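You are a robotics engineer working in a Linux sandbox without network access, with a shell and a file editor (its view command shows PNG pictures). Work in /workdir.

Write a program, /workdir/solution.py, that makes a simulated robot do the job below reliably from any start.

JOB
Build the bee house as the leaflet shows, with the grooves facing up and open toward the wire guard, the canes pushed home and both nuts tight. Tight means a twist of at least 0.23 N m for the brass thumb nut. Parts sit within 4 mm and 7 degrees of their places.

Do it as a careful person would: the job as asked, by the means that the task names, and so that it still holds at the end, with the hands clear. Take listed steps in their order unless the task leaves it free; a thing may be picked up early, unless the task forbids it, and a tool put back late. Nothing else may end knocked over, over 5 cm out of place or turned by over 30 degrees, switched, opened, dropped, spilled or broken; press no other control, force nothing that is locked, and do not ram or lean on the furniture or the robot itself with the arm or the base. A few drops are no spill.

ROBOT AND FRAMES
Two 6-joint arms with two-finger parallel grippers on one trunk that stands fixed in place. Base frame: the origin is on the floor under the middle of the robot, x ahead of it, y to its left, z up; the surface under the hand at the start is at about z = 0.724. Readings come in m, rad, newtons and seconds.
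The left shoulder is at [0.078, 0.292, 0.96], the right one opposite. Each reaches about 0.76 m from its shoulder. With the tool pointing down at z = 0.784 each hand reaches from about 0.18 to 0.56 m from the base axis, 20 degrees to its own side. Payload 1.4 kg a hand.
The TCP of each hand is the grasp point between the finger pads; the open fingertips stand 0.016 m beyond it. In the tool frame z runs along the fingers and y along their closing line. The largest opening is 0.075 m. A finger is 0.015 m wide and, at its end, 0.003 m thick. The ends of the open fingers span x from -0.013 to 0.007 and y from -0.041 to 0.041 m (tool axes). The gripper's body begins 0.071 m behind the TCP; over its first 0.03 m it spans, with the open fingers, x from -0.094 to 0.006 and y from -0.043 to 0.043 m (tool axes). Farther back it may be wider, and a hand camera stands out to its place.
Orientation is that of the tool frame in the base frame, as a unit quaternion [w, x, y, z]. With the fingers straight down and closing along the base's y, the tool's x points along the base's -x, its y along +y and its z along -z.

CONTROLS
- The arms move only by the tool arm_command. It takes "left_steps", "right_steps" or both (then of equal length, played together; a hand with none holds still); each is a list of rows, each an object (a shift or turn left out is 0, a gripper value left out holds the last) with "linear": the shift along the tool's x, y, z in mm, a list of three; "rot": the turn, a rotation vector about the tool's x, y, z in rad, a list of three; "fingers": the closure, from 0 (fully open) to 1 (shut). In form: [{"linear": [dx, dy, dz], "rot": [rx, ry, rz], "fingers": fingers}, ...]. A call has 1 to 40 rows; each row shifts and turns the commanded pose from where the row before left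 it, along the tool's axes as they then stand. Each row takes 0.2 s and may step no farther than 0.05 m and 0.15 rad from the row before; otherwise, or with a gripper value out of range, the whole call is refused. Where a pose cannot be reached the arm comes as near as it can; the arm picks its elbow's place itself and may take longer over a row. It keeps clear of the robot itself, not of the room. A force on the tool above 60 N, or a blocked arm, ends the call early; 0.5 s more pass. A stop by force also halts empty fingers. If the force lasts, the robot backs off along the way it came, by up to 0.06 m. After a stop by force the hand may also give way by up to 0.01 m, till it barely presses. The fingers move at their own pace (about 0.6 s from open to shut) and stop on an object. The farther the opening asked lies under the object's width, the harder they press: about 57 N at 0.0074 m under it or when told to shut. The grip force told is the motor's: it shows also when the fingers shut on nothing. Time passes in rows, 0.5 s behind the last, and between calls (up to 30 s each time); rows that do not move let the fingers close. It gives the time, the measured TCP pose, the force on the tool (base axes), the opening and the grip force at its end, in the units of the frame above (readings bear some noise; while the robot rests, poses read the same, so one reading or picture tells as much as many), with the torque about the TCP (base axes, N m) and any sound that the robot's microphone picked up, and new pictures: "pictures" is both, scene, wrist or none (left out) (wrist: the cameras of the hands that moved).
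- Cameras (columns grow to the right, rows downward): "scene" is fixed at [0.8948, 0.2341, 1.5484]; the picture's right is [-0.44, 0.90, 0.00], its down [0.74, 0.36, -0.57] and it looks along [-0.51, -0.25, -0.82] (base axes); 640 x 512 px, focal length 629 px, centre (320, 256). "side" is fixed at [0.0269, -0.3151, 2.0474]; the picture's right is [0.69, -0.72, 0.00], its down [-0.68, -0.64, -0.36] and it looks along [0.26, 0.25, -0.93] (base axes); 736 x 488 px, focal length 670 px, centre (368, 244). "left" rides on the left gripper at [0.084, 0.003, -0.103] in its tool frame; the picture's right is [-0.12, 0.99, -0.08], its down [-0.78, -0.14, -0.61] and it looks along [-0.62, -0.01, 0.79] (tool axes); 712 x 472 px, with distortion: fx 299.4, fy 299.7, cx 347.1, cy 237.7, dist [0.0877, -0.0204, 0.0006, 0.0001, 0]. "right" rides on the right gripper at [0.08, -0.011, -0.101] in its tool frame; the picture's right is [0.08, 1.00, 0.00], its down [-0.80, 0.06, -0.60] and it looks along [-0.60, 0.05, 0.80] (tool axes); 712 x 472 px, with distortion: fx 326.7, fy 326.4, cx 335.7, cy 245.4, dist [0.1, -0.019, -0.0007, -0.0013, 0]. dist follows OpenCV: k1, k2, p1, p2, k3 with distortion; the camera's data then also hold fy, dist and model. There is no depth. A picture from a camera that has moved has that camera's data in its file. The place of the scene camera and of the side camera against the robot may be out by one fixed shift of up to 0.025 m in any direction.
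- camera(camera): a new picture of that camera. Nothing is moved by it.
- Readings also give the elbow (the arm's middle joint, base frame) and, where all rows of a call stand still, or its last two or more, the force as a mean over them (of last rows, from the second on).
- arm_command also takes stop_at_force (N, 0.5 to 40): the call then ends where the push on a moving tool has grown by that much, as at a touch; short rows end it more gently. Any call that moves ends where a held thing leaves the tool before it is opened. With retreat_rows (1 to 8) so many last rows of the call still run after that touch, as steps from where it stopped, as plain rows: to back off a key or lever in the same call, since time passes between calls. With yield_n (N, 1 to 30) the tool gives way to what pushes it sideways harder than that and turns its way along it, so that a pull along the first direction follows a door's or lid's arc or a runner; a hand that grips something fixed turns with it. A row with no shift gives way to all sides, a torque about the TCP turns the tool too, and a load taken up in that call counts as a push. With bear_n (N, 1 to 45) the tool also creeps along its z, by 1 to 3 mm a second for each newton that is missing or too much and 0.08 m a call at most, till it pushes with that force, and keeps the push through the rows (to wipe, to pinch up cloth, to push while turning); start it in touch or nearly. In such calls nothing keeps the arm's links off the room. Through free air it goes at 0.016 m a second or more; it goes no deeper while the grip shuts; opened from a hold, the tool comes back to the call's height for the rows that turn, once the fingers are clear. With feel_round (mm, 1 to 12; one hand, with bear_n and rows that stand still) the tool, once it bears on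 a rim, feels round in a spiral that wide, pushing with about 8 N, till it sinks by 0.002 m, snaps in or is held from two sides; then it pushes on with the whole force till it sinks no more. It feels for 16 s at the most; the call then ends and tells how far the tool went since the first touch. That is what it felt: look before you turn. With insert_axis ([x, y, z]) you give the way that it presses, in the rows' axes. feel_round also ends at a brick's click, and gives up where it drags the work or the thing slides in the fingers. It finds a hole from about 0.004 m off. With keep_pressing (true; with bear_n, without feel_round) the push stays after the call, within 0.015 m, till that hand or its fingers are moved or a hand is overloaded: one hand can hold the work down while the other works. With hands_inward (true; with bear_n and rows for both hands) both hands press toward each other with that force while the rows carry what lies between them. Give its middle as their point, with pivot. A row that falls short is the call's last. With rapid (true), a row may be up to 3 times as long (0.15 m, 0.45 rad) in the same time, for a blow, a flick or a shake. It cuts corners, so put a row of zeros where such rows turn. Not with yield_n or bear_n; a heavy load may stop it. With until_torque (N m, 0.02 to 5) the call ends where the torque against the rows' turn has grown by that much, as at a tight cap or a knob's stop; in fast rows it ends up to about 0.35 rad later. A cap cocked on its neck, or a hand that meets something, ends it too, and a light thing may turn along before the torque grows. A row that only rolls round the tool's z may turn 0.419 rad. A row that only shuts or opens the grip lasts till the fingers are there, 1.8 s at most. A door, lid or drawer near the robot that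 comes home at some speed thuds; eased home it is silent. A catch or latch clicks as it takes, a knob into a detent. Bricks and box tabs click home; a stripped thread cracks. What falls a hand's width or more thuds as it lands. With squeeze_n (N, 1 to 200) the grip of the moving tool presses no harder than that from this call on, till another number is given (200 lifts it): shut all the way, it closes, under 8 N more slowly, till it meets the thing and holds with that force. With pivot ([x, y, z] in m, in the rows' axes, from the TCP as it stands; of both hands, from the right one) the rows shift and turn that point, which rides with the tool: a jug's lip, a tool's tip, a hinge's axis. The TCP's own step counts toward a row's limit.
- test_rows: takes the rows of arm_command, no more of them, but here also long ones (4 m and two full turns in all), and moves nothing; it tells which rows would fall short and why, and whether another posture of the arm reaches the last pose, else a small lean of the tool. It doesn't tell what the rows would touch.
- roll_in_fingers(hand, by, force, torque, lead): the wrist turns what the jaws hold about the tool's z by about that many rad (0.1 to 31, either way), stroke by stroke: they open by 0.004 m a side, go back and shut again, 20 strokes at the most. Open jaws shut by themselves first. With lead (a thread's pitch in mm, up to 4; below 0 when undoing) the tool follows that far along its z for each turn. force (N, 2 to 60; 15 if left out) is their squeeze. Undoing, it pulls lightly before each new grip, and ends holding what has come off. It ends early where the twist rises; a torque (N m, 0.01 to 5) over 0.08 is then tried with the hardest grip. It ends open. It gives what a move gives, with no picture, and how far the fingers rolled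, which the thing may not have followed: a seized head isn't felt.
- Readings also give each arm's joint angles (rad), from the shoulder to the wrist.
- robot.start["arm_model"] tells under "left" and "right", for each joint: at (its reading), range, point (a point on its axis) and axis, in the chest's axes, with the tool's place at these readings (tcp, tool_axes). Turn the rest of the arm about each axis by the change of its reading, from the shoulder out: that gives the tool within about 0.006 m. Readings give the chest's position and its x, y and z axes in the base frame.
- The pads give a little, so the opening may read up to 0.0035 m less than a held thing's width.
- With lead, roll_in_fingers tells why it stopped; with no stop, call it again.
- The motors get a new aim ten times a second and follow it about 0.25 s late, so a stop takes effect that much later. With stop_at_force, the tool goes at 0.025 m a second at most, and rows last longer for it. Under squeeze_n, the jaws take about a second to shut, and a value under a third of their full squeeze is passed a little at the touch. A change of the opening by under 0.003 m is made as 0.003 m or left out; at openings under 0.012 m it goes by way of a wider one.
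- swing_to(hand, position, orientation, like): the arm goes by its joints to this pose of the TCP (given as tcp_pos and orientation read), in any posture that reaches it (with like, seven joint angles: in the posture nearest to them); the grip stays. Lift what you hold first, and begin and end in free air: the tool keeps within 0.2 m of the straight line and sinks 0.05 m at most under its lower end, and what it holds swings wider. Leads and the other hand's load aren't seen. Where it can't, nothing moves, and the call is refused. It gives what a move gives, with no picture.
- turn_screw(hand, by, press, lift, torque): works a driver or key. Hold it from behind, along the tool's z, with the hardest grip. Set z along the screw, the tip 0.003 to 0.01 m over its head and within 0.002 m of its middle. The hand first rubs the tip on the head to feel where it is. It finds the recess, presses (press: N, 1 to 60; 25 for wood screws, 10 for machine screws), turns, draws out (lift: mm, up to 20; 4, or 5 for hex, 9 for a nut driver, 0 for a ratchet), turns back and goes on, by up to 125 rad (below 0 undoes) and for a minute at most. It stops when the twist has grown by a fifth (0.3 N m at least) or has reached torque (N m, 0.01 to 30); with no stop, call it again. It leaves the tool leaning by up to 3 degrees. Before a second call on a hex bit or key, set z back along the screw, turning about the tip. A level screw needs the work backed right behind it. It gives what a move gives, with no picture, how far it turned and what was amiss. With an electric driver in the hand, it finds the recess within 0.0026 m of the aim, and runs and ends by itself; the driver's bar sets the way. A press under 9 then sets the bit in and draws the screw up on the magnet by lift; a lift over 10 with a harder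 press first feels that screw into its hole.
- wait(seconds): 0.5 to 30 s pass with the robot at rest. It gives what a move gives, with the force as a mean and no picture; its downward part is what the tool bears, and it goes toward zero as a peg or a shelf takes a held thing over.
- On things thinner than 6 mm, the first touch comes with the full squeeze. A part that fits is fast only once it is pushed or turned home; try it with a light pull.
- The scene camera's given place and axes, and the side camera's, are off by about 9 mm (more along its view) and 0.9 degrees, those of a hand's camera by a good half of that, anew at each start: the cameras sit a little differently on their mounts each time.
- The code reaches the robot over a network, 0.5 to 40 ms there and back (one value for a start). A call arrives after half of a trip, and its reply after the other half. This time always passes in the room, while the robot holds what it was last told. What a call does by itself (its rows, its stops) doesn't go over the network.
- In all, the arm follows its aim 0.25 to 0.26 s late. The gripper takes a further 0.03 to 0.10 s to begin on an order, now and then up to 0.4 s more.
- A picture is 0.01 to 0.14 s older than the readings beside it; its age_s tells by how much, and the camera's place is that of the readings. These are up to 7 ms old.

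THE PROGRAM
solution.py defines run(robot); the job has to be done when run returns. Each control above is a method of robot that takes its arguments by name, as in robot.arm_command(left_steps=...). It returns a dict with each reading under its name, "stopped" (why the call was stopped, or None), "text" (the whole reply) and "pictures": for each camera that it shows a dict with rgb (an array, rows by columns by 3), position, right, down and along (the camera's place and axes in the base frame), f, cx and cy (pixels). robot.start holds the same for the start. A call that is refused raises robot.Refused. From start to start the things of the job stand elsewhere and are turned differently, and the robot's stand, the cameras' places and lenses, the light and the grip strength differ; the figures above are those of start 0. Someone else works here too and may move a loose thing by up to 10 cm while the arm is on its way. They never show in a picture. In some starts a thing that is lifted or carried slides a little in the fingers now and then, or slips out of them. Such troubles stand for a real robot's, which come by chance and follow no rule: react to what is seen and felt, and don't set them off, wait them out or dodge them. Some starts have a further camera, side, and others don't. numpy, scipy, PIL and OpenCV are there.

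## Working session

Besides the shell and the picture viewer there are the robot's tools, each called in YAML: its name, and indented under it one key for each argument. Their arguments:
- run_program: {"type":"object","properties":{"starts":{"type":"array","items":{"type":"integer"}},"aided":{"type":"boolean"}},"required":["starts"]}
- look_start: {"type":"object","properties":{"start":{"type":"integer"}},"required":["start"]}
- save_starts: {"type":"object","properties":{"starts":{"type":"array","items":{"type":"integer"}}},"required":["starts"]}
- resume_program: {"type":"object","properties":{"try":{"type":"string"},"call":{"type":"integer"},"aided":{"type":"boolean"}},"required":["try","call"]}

Start 0 reads:
clock: 0.0
left_tcp_pos: [0.2725, 0.1916, 1.0213]
left_orientation: [-0.002, 0.0, 1.0, -0.004]
left_force: [-0.4, 0.8, -0.4]
left_wrist_torque: [0.02, 0.02, 0.01]
left_width: 0.0749
left_grasp_force: 0.1
left_joint angles: [0.394, 0.033, 0.0, 1.627, 1.48, 1.562, 0.394]
left_elbow: [0.0869, 0.2889, 1.224]
right_tcp_pos: [0.3234, -0.0839, 0.9486]
right_orientation: [0.002, 0.0, 1.0, 0.004]
right_force: [0.9, 0.1, 0.0]
right_wrist_torque: [0.0, -0.01, -0.01]
right_width: 0.0749
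right_grasp_force: 0.0
right_joint angles: [0.611, 0.396, 0.0, 1.471, 1.265, 1.566, 0.611]
right_elbow: [0.16, -0.23, 1.2039]
chest position: [-0.0001, -0.0, 0.96]
chest axes: [[1.0, 0.0, 0.0], [0.0, 1.0, 0.0], [0.0, 0.0, 1.0]]
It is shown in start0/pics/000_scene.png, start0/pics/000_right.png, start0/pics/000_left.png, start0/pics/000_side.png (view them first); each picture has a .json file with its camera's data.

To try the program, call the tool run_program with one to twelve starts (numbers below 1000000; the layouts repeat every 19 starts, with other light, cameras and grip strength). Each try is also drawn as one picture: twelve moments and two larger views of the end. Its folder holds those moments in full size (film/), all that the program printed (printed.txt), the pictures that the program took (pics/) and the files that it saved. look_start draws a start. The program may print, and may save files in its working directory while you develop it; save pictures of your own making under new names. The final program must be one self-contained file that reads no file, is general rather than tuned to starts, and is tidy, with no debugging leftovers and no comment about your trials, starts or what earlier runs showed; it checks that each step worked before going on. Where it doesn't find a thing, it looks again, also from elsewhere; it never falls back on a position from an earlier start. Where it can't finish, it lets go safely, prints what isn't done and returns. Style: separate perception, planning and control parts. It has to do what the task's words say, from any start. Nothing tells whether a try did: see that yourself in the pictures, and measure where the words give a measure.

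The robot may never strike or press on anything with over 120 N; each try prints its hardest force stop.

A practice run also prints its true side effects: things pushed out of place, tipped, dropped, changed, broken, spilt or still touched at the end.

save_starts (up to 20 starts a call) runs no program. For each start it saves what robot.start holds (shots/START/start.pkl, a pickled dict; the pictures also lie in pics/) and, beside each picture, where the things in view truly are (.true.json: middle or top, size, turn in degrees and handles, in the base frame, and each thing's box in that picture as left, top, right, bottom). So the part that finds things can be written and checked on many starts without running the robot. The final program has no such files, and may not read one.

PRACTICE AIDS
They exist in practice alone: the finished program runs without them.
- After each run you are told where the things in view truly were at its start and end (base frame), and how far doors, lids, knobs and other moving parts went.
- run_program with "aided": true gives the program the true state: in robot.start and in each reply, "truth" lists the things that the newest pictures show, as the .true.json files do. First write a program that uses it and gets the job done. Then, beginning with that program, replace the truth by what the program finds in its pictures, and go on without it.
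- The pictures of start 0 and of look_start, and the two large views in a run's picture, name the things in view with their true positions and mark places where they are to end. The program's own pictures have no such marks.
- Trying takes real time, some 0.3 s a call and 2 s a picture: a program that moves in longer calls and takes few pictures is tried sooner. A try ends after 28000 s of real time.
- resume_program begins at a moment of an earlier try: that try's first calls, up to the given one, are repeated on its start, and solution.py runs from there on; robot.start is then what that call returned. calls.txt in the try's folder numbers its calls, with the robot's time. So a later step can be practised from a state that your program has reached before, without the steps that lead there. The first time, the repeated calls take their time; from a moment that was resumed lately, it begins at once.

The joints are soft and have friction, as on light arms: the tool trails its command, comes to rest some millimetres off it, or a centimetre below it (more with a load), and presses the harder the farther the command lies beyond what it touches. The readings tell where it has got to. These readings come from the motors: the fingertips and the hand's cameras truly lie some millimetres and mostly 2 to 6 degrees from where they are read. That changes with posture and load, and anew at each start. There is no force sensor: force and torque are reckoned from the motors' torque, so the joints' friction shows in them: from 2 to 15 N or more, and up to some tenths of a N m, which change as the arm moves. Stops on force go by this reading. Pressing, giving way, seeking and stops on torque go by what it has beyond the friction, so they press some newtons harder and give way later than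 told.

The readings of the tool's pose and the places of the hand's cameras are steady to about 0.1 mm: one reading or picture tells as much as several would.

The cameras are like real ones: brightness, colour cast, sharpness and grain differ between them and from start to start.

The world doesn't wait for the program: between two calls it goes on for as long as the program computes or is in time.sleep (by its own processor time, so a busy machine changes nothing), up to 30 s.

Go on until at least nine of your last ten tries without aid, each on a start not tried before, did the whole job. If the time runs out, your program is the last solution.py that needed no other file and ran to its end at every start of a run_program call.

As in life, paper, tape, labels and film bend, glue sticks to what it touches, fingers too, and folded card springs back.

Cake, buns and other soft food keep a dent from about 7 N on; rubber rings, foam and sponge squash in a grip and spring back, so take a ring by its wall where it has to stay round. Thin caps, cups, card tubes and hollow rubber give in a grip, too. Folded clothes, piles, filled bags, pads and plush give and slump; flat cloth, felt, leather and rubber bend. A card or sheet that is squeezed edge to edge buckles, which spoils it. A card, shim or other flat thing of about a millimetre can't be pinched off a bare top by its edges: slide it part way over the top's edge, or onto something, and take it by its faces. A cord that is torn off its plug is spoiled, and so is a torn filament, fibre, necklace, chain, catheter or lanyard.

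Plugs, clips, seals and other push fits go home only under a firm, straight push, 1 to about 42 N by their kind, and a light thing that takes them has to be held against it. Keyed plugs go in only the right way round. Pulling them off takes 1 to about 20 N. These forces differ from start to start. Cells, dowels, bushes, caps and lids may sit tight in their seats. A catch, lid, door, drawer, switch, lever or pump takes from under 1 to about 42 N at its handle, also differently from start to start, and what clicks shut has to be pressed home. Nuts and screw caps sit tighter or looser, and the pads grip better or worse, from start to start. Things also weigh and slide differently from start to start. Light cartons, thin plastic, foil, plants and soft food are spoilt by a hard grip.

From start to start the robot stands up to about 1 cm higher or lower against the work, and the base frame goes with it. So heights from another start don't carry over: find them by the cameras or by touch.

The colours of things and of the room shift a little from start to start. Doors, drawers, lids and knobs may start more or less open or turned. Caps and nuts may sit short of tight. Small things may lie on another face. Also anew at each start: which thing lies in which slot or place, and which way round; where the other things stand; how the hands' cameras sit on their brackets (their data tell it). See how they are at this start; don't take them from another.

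```bash
cd /workdir; ls -laR . | head -50; cat start0/pics/*.json; nproc; python3 -V; python3 -c "import cv2, scipy, numpy; print(cv2.__version__, scipy.__version__, numpy.__version__)"
```

```text
.:
total 16
drwxr-xr-x  4 agent agent 4096 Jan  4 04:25 .
drwxr-xr-x 22 root  root  4096 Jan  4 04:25 ..
drwxr-xr-x  2 agent agent 4096 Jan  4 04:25 pics
drwxr-xr-x  3 agent agent 4096 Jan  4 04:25 start0

./pics:
total 8
drwxr-xr-x 2 agent agent 4096 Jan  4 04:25 .
drwxr-xr-x 4 agent agent 4096 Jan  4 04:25 ..

./start0:
total 12
drwxr-xr-x 3 agent agent 4096 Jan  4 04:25 .
drwxr-xr-x 4 agent agent 4096 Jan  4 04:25 ..
drwxr-xr-x 2 agent agent 4096 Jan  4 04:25 pics

./start0/pics:
total 2416
drwxr-xr-x 2 agent agent   4096 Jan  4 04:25 .
drwxr-xr-x 3 agent agent   4096 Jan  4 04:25 ..
-rw-r--r-- 1 agent agent    275 Jan  1  1970 000_left.json
-rw-r--r-- 1 agent agent 517542 Jan  1  1970 000_left.png
-rw-r--r-- 1 agent agent    273 Jan  1  1970 000_right.json
-rw-r--r-- 1 agent agent 574272 Jan  1  1970 000_right.png
-rw-r--r-- 1 agent agent    197 Jan  1  1970 000_scene.json
-rw-r--r-- 1 agent agent 660346 Jan  1  1970 000_scene.png
-rw-r--r-- 1 agent agent    198 Jan  1  1970 000_side.json
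-rw-r--r-- 1 agent agent 685524 Jan  1  1970 000_side.png
{"position": [0.1888, 0.1955, 1.1247], "right": [0.1202, 0.9903, 0.069], "down": [0.7796, -0.1372, 0.611], "along": [0.6146, -0.0197, -0.7886], "f": 299.4, "cx": 347.1, "cy": 237.7, "fy": 299.7, "dist": [0.0877, -0.0204, 0.0006, 0.0001, 0], "model": "radial", "age_s": 0.024}{"position": [0.2427, -0.0943, 1.0494], "right": [-0.0787, 0.9969, 0.0102], "down": [0.7934, 0.0564, 0.606], "along": [0.6035, 0.0558, -0.7954], "f": 326.7, "cx": 335.7, "cy": 245.4, "fy": 326.4, "dist": [0.1, -0.019, -0.0007, -0.0013, 0], "model": "radial", "age_s": 0.03}{"position": [0.8948, 0.2341, 1.5484], "right": [-0.4395, 0.8983, 0.0], "down": [0.7361, 0.3602, -0.573], "along": [-0.5147, -0.2518, -0.8195], "f": 628.7, "cx": 320.0, "cy": 256.0, "age_s": 0.038}{"position": [0.0269, -0.3151, 2.0474], "right": [0.6887, -0.725, 0.0], "down": [-0.6774, -0.6434, -0.3565], "along": [0.2585, 0.2456, -0.9343], "f": 670.4, "cx": 368.0, "cy": 244.0, "age_s": 0.035}2
Python 3.13.15
4.12.0 1.16.1 2.3.5
```

View /workdir/start0/pics/000_scene.png

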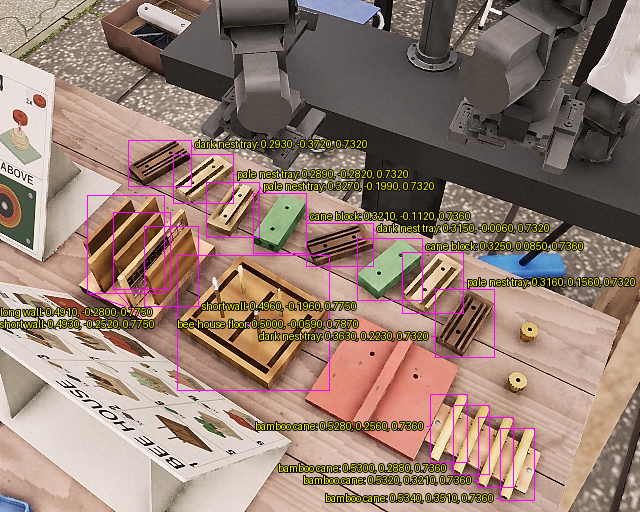

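View /workdir/start0/pics/000_right.png

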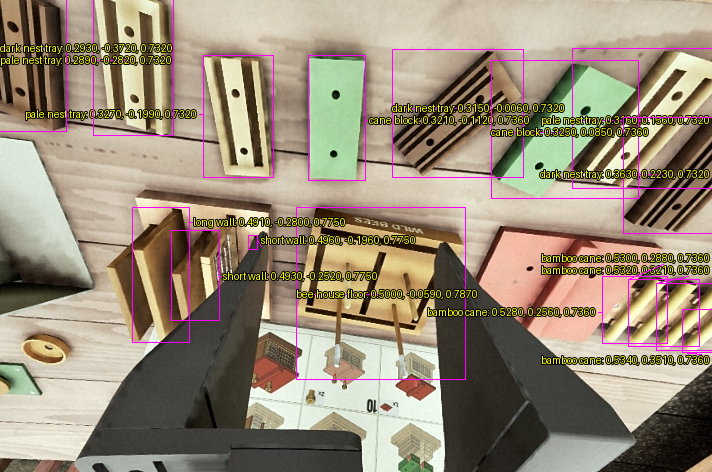

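View /workdir/start0/pics/000_left.png

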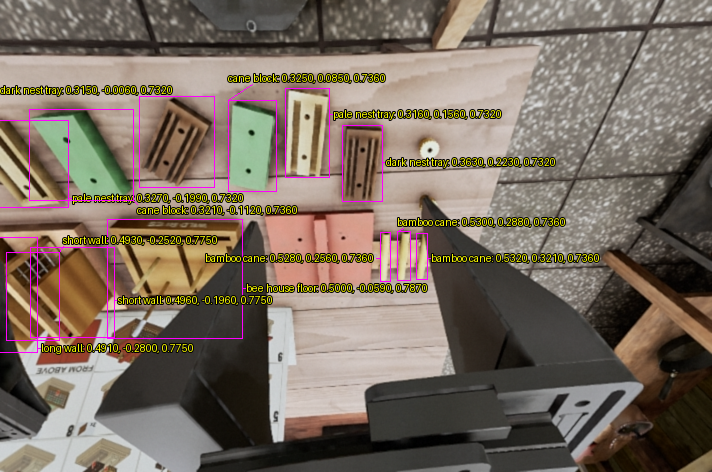

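View /workdir/start0/pics/000_side.png

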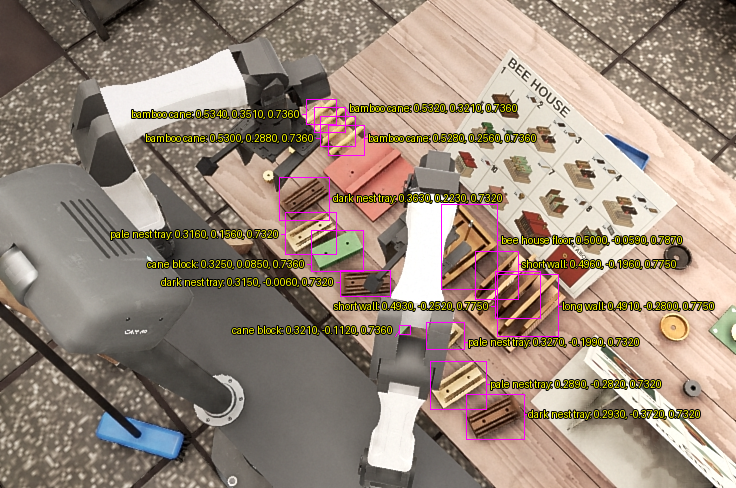

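save_starts:
  starts: [0,1,2,3,4,5,6,7,8,9,10,11,12,13,14,15,16,17,18]

```text
shots/0: start.pkl, pics/000_scene.true.json, pics/000_right.true.json, pics/000_left.true.json, pics/000_side.true.json
shots/1: start.pkl, pics/000_scene.true.json, pics/000_right.true.json, pics/000_left.true.json, pics/000_side.true.json
shots/2: start.pkl, pics/000_scene.true.json, pics/000_right.true.json, pics/000_left.true.json, pics/000_side.true.json
shots/3: start.pkl, pics/000_scene.true.json, pics/000_right.true.json, pics/000_left.true.json, pics/000_side.true.json
shots/4: start.pkl, pics/000_scene.true.json, pics/000_right.true.json, pics/000_left.true.json, pics/000_side.true.json
shots/5: start.pkl, pics/000_scene.true.json, pics/000_right.true.json, pics/000_left.true.json, pics/000_side.true.json
shots/6: start.pkl, pics/000_scene.true.json, pics/000_right.true.json, pics/000_left.true.json, pics/000_side.true.json
shots/7: start.pkl, pics/000_scene.true.json, pics/000_right.true.json, pics/000_left.true.json, pics/000_side.true.json
shots/8: start.pkl, pics/000_scene.true.json, pics/000_right.true.json, pics/000_left.true.json, pics/000_side.true.json
shots/9: start.pkl, pics/000_scene.true.json, pics/000_right.true.json, pics/000_left.true.json, pics/000_side.true.json
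shots/10: start.pkl, pics/000_scene.true.json, pics/000_right.true.json, pics/000_left.true.json, pics/000_side.true.json
shots/11: start.pkl, pics/000_scene.true.json, pics/000_right.true.json, pics/000_left.true.json, pics/000_side.true.json
shots/12: start.pkl, pics/000_scene.true.json, pics/000_right.true.json, pics/000_left.true.json, pics/000_side.true.json
shots/13: start.pkl, pics/000_scene.true.json, pics/000_right.true.json, pics/000_left.true.json, pics/000_side.true.json
shots/14: start.pkl, pics/000_scene.true.json, pics/000_right.true.json, pics/000_left.true.json, pics/000_side.true.json
shots/15: start.pkl, pics/000_scene.true.json, pics/000_right.true.json, pics/000_left.true.json, pics/000_side.true.json
shots/16: start.pkl, pics/000_scene.true.json, pics/000_right.true.json, pics/000_left.true.json, pics/000_side.true.json
shots/17: start.pkl, pics/000_scene.true.json, pics/000_right.true.json, pics/000_left.true.json, pics/000_side.true.json
shots/18: start.pkl, pics/000_scene.true.json, pics/000_right.true.json, pics/000_left.true.json, pics/000_side.true.json
```

look_start:
  start: 1

```text
clock: 0.0
left_tcp_pos: [0.3239, 0.5261, 0.9389]
left_orientation: [0.0, 0.0, 1.0, 0.006]
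left_force: [0.5, -0.3, 0.2]
left_wrist_torque: [0.0, -0.02, 0.0]
left_width: 0.075
left_grasp_force: 0.1
left_joint angles: [-0.63, 0.424, 0.0, 1.471, 1.237, 1.581, -0.628]
left_elbow: [0.1639, 0.3761, 1.2011]
right_tcp_pos: [0.3655, -0.1482, 0.9375]
right_orientation: [-0.002, 0.001, 1.0, 0.001]
right_force: [-0.5, 0.1, -0.4]
right_wrist_torque: [-0.02, 0.01, 0.03]
right_width: 0.075
right_grasp_force: 0.1
right_joint angles: [0.408, 0.431, 0.0, 1.466, 1.246, 1.567, 0.41]
right_elbow: [0.1801, -0.248, 1.1998]
chest position: [-0.0001, -0.0001, 0.9599]
chest axes: [[1.0, -0.0002, 0.0], [0.0002, 1.0, 0.0], [0.0, 0.0, 1.0]]
pictures: runs/002_start1/pics/000_scene.png, runs/002_start1/pics/000_right.png, runs/002_start1/pics/000_left.png, runs/002_start1/pics/000_side.png
```

```bash
cd /workdir; ls shots/0/pics; cat shots/0/pics/000_scene.true.json; echo; python3 -c "
import pickle
d=pickle.load(open('shots/0/start.pkl','rb'))
for k,v in d.items():
    if k=='pictures':
        for c,p in v.items(): print(c,{a:(b if a!='rgb' else b.shape) for a,b in p.items()})
    else: print(k,repr(v))
"
```

```text
000_left.json
000_left.png
000_left.true.json
000_right.json
000_right.png
000_right.true.json
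000_scene.json
000_scene.png
000_scene.true.json
000_side.json
000_side.png
000_side.true.json
{"time_s": 0.0, "things": [{"name": "bee house floor", "centre": [0.5, -0.059, 0.787], "size": [0.166, 0.149, 0.126], "yaw": -98.0, "tilt": 0, "foot_top_z": [0.724, 0.85], "box": [177, 255, 329, 390]}, {"name": "pale nest tray", "centre": [0.316, 0.156, 0.732], "size": [0.045, 0.1, 0.016], "yaw": 76.0, "tilt": 0, "foot_top_z": [0.724, 0.74], "box": [402, 252, 463, 313]}, {"name": "pale nest tray", "centre": [0.327, -0.199, 0.732], "size": [0.045, 0.1, 0.016], "yaw": -89.0, "tilt": 0, "foot_top_z": [0.724, 0.74], "box": [206, 182, 259, 237]}, {"name": "pale nest tray", "centre": [0.289, -0.282, 0.732], "size": [0.045, 0.1, 0.016], "yaw": 76.0, "tilt": 0, "foot_top_z": [0.724, 0.74], "box": [173, 154, 233, 203]}, {"name": "dark nest tray", "centre": [0.363, 0.223, 0.732], "size": [0.045, 0.1, 0.016], "yaw": 82.0, "tilt": 0, "foot_top_z": [0.724, 0.74], "box": [435, 289, 494, 357]}, {"name": "dark nest tray", "centre": [0.293, -0.372, 0.732], "size": [0.045, 0.1, 0.016], "yaw": -112.0, "tilt": 0, "foot_top_z": [0.724, 0.74], "box": [128, 140, 191, 186]}, {"name": "dark nest tray", "centre": [0.315, -0.006, 0.732], "size": [0.045, 0.1, 0.016], "yaw": 48.0, "tilt": 0, "foot_top_z": [0.724, 0.74], "box": [306, 223, 373, 266]}, {"name": "cane block", "centre": [0.321, -0.112, 0.736], "size": [0.045, 0.1, 0.024], "yaw": 90.0, "tilt": 0, "foot_top_z": [0.724, 0.748], "box": [253, 193, 306, 253]}, {"name": "cane block", "centre": [0.325, 0.085, 0.736], "size": [0.045, 0.1, 0.024], "yaw": -110.0, "tilt": 0, "foot_top_z": [0.724, 0.748], "box": [357, 238, 422, 300]}, {"name": "bamboo cane", "centre": [0.534, 0.351, 0.736], "size": [0.012, 0.012, 0.1], "yaw": -93.0, "tilt": 90, "foot_top_z":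 [0.729, 0.743], "box": [500, 428, 534, 500]}, {"name": "bamboo cane", "centre": [0.532, 0.321, 0.736], "size": [0.012, 0.012, 0.1], "yaw": -93.0, "tilt": 90, "foot_top_z": [0.729, 0.743], "box": [478, 417, 513, 487]}, {"name": "bamboo cane", "centre": [0.53, 0.288, 0.736], "size": [0.012, 0.012, 0.1], "yaw": -93.0, "tilt": 90, "foot_top_z": [0.729, 0.743], "box": [453, 405, 489, 474]}, {"name": "bamboo cane", "centre": [0.528, 0.256, 0.736], "size": [0.012, 0.012, 0.1], "yaw": -93.0, "tilt": 90, "foot_top_z": [0.729, 0.743], "box": [430, 394, 467, 462]}, {"name": "short wall", "centre": [0.496, -0.196, 0.775], "size": [0.1, 0.008, 0.09], "yaw": -3.0, "tilt": 0, "foot_top_z": [0.73, 0.82], "box": [144, 226, 198, 306]}, {"name": "long wall", "centre": [0.491, -0.28, 0.775], "size": [0.146, 0.008, 0.09], "yaw": -3.0, "tilt": 0, "foot_top_z": [0.73, 0.82], "box": [87, 195, 164, 293]}, {"name": "short wall", "centre": [0.493, -0.252, 0.775], "size": [0.1, 0.008, 0.09], "yaw": -3.0, "tilt": 0, "foot_top_z": [0.73, 0.82], "box": [113, 212, 170, 289]}]}
stopped None
text 'clock: 0.0\nleft_tcp_pos: [0.2725, 0.1916, 1.0213]\nleft_orientation: [-0.002, 0.0, 1.0, -0.004]\nleft_force: [-0.4, 0.8, -0.4]\nleft_wrist_torque: [0.02, 0.02, 0.01]\nleft_width: 0.0749\nleft_grasp_force: 0.1\nleft_joint angles: [0.394, 0.033, 0.0, 1.627, 1.48, 1.562, 0.394]\nleft_elbow: [0.0869, 0.2889, 1.224]\nright_tcp_pos: [0.3234, -0.0839, 0.9486]\nright_orientation: [0.002, 0.0, 1.0, 0.004]\nright_force: [0.9, 0.1, 0.0]\nright_wrist_torque: [0.0, -0.01, -0.01]\nright_width: 0.0749\nright_grasp_force: 0.0\nright_joint angles: [0.611, 0.396, 0.0, 1.471, 1.265, 1.566, 0.611]\nright_elbow: [0.16, -0.23, 1.2039]\nchest position: [-0.0001, -0.0, 0.96]\nchest axes: [[1.0, 0.0, 0.0], [0.0, 1.0, 0.0], [0.0, 0.0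, 1.0]]'
clock 0.0
left_tcp_pos [0.2725, 0.1916, 1.0213]
left_orientation [-0.002, 0.0, 1.0, -0.004]
left_force [-0.4, 0.8, -0.4]
left_wrist_torque [0.02, 0.02, 0.01]
left_width 0.0749
left_grasp_force 0.1
left_joint angles [0.394, 0.033, 0.0, 1.627, 1.48, 1.562, 0.394]
left_elbow [0.0869, 0.2889, 1.224]
right_tcp_pos [0.3234, -0.0839, 0.9486]
right_orientation [0.002, 0.0, 1.0, 0.004]
right_force [0.9, 0.1, 0.0]
right_wrist_torque [0.0, -0.01, -0.01]
right_width 0.0749
right_grasp_force 0.0
right_joint angles [0.611, 0.396, 0.0, 1.471, 1.265, 1.566, 0.611]
right_elbow [0.16, -0.23, 1.2039]
chest position [-0.0001, -0.0, 0.96]
chest axes [[1.0, 0.0, 0.0], [0.0, 1.0, 0.0], [0.0, 0.0, 1.0]]
scene {'position': array([0.8948, 0.2341, 1.5484]), 'right': array([-0.4395,  0.8983,  0.    ]), 'down': array([ 0.7361,  0.3602, -0.573 ]), 'along': array([-0.5147, -0.2518, -0.8195]), 'f': 628.7, 'cx': 320.0, 'cy': 256.0, 'age_s': 0.038, 'rgb': (512, 640, 3)}
right {'position': array([ 0.2427, -0.0943,  1.0494]), 'right': array([-0.0787,  0.9969,  0.0102]), 'down': array([0.7934, 0.0564, 0.606 ]), 'along': array([ 0.6035,  0.0558, -0.7954]), 'f': 326.7, 'cx': 335.7, 'cy': 245.4, 'fy': 326.4, 'dist': array([ 0.1   , -0.019 , -0.0007, -0.0013,  0.    ]), 'model': 'radial', 'age_s': 0.03, 'rgb': (472, 712, 3)}
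left {'position': array([0.1888, 0.1955, 1.1247]), 'right': array([0.1202, 0.9903, 0.069 ]), 'down': array([ 0.7796, -0.1372,  0.611 ]), 'along': array([ 0.6146, -0.0197, -0.7886]), 'f': 299.4, 'cx': 347.1, 'cy': 237.7, 'fy': 299.7, 'dist': array([ 0.0877, -0.0204,  0.0006,  0.0001,  0.    ]), 'model': 'radial', 'age_s': 0.024, 'rgb': (472, 712, 3)}
side {'position': array([ 0.0269, -0.3151,  2.0474]), 'right': array([ 0.6887, -0.725 ,  0.    ]), 'down': array([-0.6774, -0.6434, -0.3565]), 'along': array([ 0.2585,  0.2456, -0.9343]), 'f': 670.4, 'cx': 368.0, 'cy': 244.0, 'age_s': 0.035, 'rgb': (488, 736, 3)}
arm_model {'left': {'at': [0.39427, 0.03386, 0.0, 1.62717, 1.47986, 1.56207, 0.39514], 'range': [[-2.58309, 3.01942], [-1.53589, 2.05949], [0.0, 0.0], [0.03491, 3.05433], [-1.53589, 1.53589], [0.03491, 3.10669], [-2.05949, 2.05949]], 'point': [[0.06, 0.3, -0.0409], [0.0785, 0.2923, 0.0], [0.0785, 0.2923, 0.0], [0.0867, 0.2889, 0.2638], [0.317, 0.1931, 0.3015], [0.3535, 0.1779, 0.2275], [0.3169, 0.1928, 0.1922]], 'axis': [[0.0, 0.0, -1.0], [0.3841, 0.9233, 0.0], [0.0, 0.0, 0.0], [0.3841, 0.9233, 0.0], [0.3841, 0.9233, 0.0], [0.9233, -0.3841, 0.0006], [0.0028, 0.0082, 1.0]], 'slides': [False, False, False, False, False, False, False], 'tcp': [0.2726, 0.1917, 0.0613], 'tool_axes': [[-1.0, -0.0008, 0.0028], [-0.0008, 1.0, -0.0082], [-0.0028, -0.0082, -1.0]]}, 'right': {'at': [0.61069, 0.39636, 0.0, 1.47166, 1.26501, 1.56521, 0.61017], 'range': [[-2.58309, 3.01942], [-1.53589, 2.05949], [0.0, 0.0], [0.03491, 3.05433], [-1.53589, 1.53589], [0.03491, 3.10669], [-2.05949, 2.05949]], 'point': [[0.06, -0.3, -0.0409], [0.0764, -0.2885, 0.0], [0.0764, -0.2885, 0.0], [0.1599, -0.2301, 0.2435], [0.3662, -0.0857, 0.2291], [0.3991, -0.0627, 0.1555], [0.3669, -0.085, 0.1198]], 'axis':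 [[0.0, 0.0, 1.0], [-0.5734, 0.8193, 0.0], [0.0, 0.0, 0.0], [-0.5734, 0.8193, 0.0], [-0.5734, 0.8193, 0.0], [-0.8192, -0.5734, -0.0085], [0.0037, 0.0095, -0.9999]], 'slides': [False, False, False, False, False, False, False], 'tcp': [0.3234, -0.0838, -0.0113], 'tool_axes': [[-1.0, -0.0005, -0.0037], [-0.0005, 1.0, 0.0095], [0.0037, 0.0095, -0.9999]]}}
```

View /workdir/runs/002_start1/pics/000_scene.png

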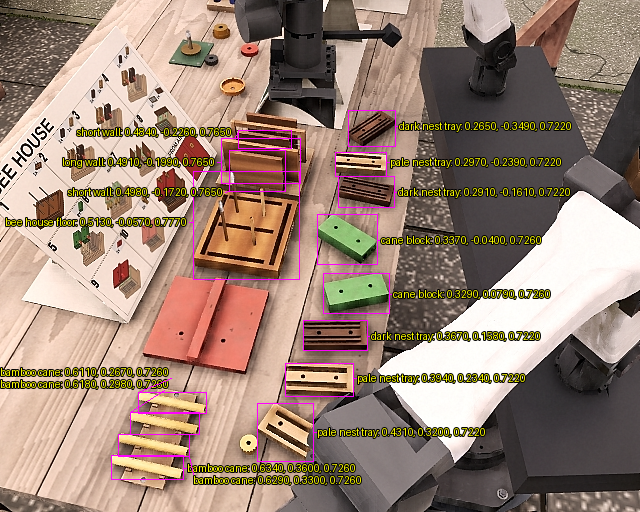

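View /workdir/runs/002_start1/pics/000_side.png

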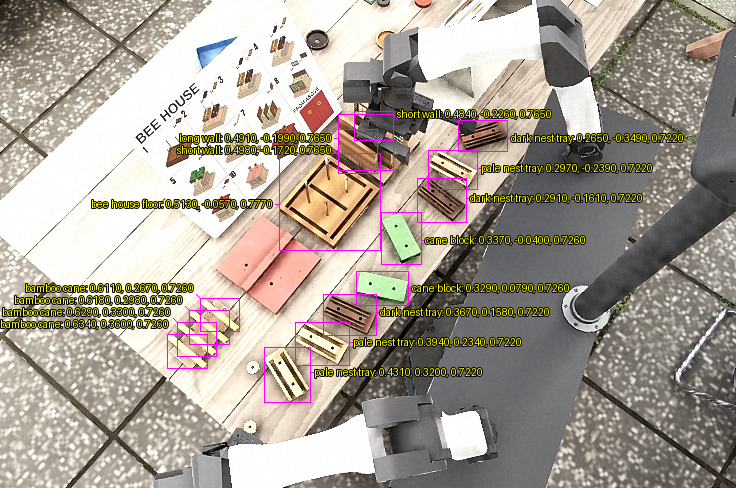

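```bash
cd /workdir; mkdir -p tmp; cat > tools.py <<'E'
import cv2, numpy as np, glob, json, pickle
def montage(files, cols, out, scale=1.0):
    ims=[cv2.imread(f) if isinstance(f,str) else f for f in files]
    ims=[cv2.resize(i,None,fx=scale,fy=scale,interpolation=cv2.INTER_AREA if scale<1 else cv2.INTER_CUBIC) for i in ims]
    h=max(i.shape[0] for i in ims); w=max(i.shape[1] for i in ims)
    rows=(len(ims)+cols-1)//cols
    M=np.zeros((rows*h,cols*w,3),np.uint8)
    for k,i in enumerate(ims):
        M[k//cols*h:k//cols*h+i.shape[0],k%cols*w:k%cols*w+i.shape[1]]=i
    cv2.imwrite(out,M)
E
python3 -c "
from tools import *
import os
for s in range(19):
    print(s, sorted(os.listdir(f'shots/{s}/pics')) [::3], [cv2.imread(f).shape for f in sorted(glob.glob(f'shots/{s}/pics/*.png'))])
montage([f'shots/{s}/pics/000_scene.png' for s in range(0,6)],3,'tmp/a.png')
montage([f'shots/{s}/pics/000_scene.png' for s in range(6,12)],3,'tmp/b.png')
montage([f'shots/{s}/pics/000_scene.png' for s in range(12,19)],3,'tmp/c.png')
"
```

```text
0 ['000_left.json', '000_right.json', '000_scene.json', '000_side.json'] [(472, 712, 3), (472, 712, 3), (512, 640, 3), (488, 736, 3)]
1 ['000_left.json', '000_right.json', '000_scene.json', '000_side.json'] [(472, 712, 3), (472, 712, 3), (512, 640, 3), (488, 736, 3)]
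2 ['000_left.json', '000_right.json', '000_scene.json', '000_side.json'] [(472, 712, 3), (472, 712, 3), (512, 640, 3), (488, 736, 3)]
3 ['000_left.json', '000_right.json', '000_scene.json', '000_side.json'] [(472, 712, 3), (472, 712, 3), (512, 640, 3), (488, 736, 3)]
4 ['000_left.json', '000_right.json', '000_scene.json', '000_side.json'] [(472, 712, 3), (472, 712, 3), (512, 640, 3), (488, 736, 3)]
5 ['000_left.json', '000_right.json', '000_scene.json', '000_side.json'] [(472, 712, 3), (472, 712, 3), (512, 640, 3), (488, 736, 3)]
6 ['000_left.json', '000_right.json', '000_scene.json', '000_side.json'] [(472, 712, 3), (472, 712, 3), (512, 640, 3), (488, 736, 3)]
7 ['000_left.json', '000_right.json', '000_scene.json', '000_side.json'] [(472, 712, 3), (472, 712, 3), (512, 640, 3), (488, 736, 3)]
8 ['000_left.json', '000_right.json', '000_scene.json', '000_side.json'] [(472, 712, 3), (472, 712, 3), (512, 640, 3), (488, 736, 3)]
9 ['000_left.json', '000_right.json', '000_scene.json', '000_side.json'] [(472, 712, 3), (472, 712, 3), (512, 640, 3), (488, 736, 3)]
10 ['000_left.json', '000_right.json', '000_scene.json', '000_side.json'] [(472, 712, 3), (472, 712, 3), (512, 640, 3), (488, 736, 3)]
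11 ['000_left.json', '000_right.json', '000_scene.json', '000_side.json'] [(472, 712, 3), (472, 712, 3), (512, 640, 3), (488, 736, 3)]
12 ['000_left.json', '000_right.json', '000_scene.json', '000_side.json'] [(472, 712, 3), (472, 712, 3), (512, 640, 3), (488, 736, 3)]
13 ['000_left.json', '000_right.json', '000_scene.json', '000_side.json'] [(472, 712, 3), (472, 712, 3), (512, 640, 3), (488, 736, 3)]
14 ['000_left.json', '000_right.json', '000_scene.json', '000_side.json'] [(472, 712, 3), (472, 712, 3), (512, 640, 3), (488, 736, 3)]
15 ['000_left.json', '000_right.json', '000_scene.json', '000_side.json'] [(472, 712, 3), (472, 712, 3), (512, 640, 3), (488, 736, 3)]
16 ['000_left.json', '000_right.json', '000_scene.json', '000_side.json'] [(472, 712, 3), (472, 712, 3), (512, 640, 3), (488, 736, 3)]
17 ['000_left.json', '000_right.json', '000_scene.json', '000_side.json'] [(472, 712, 3), (472, 712, 3), (512, 640, 3), (488, 736, 3)]
18 ['000_left.json', '000_right.json', '000_scene.json', '000_side.json'] [(472, 712, 3), (472, 712, 3), (512, 640, 3), (488, 736, 3)]
```

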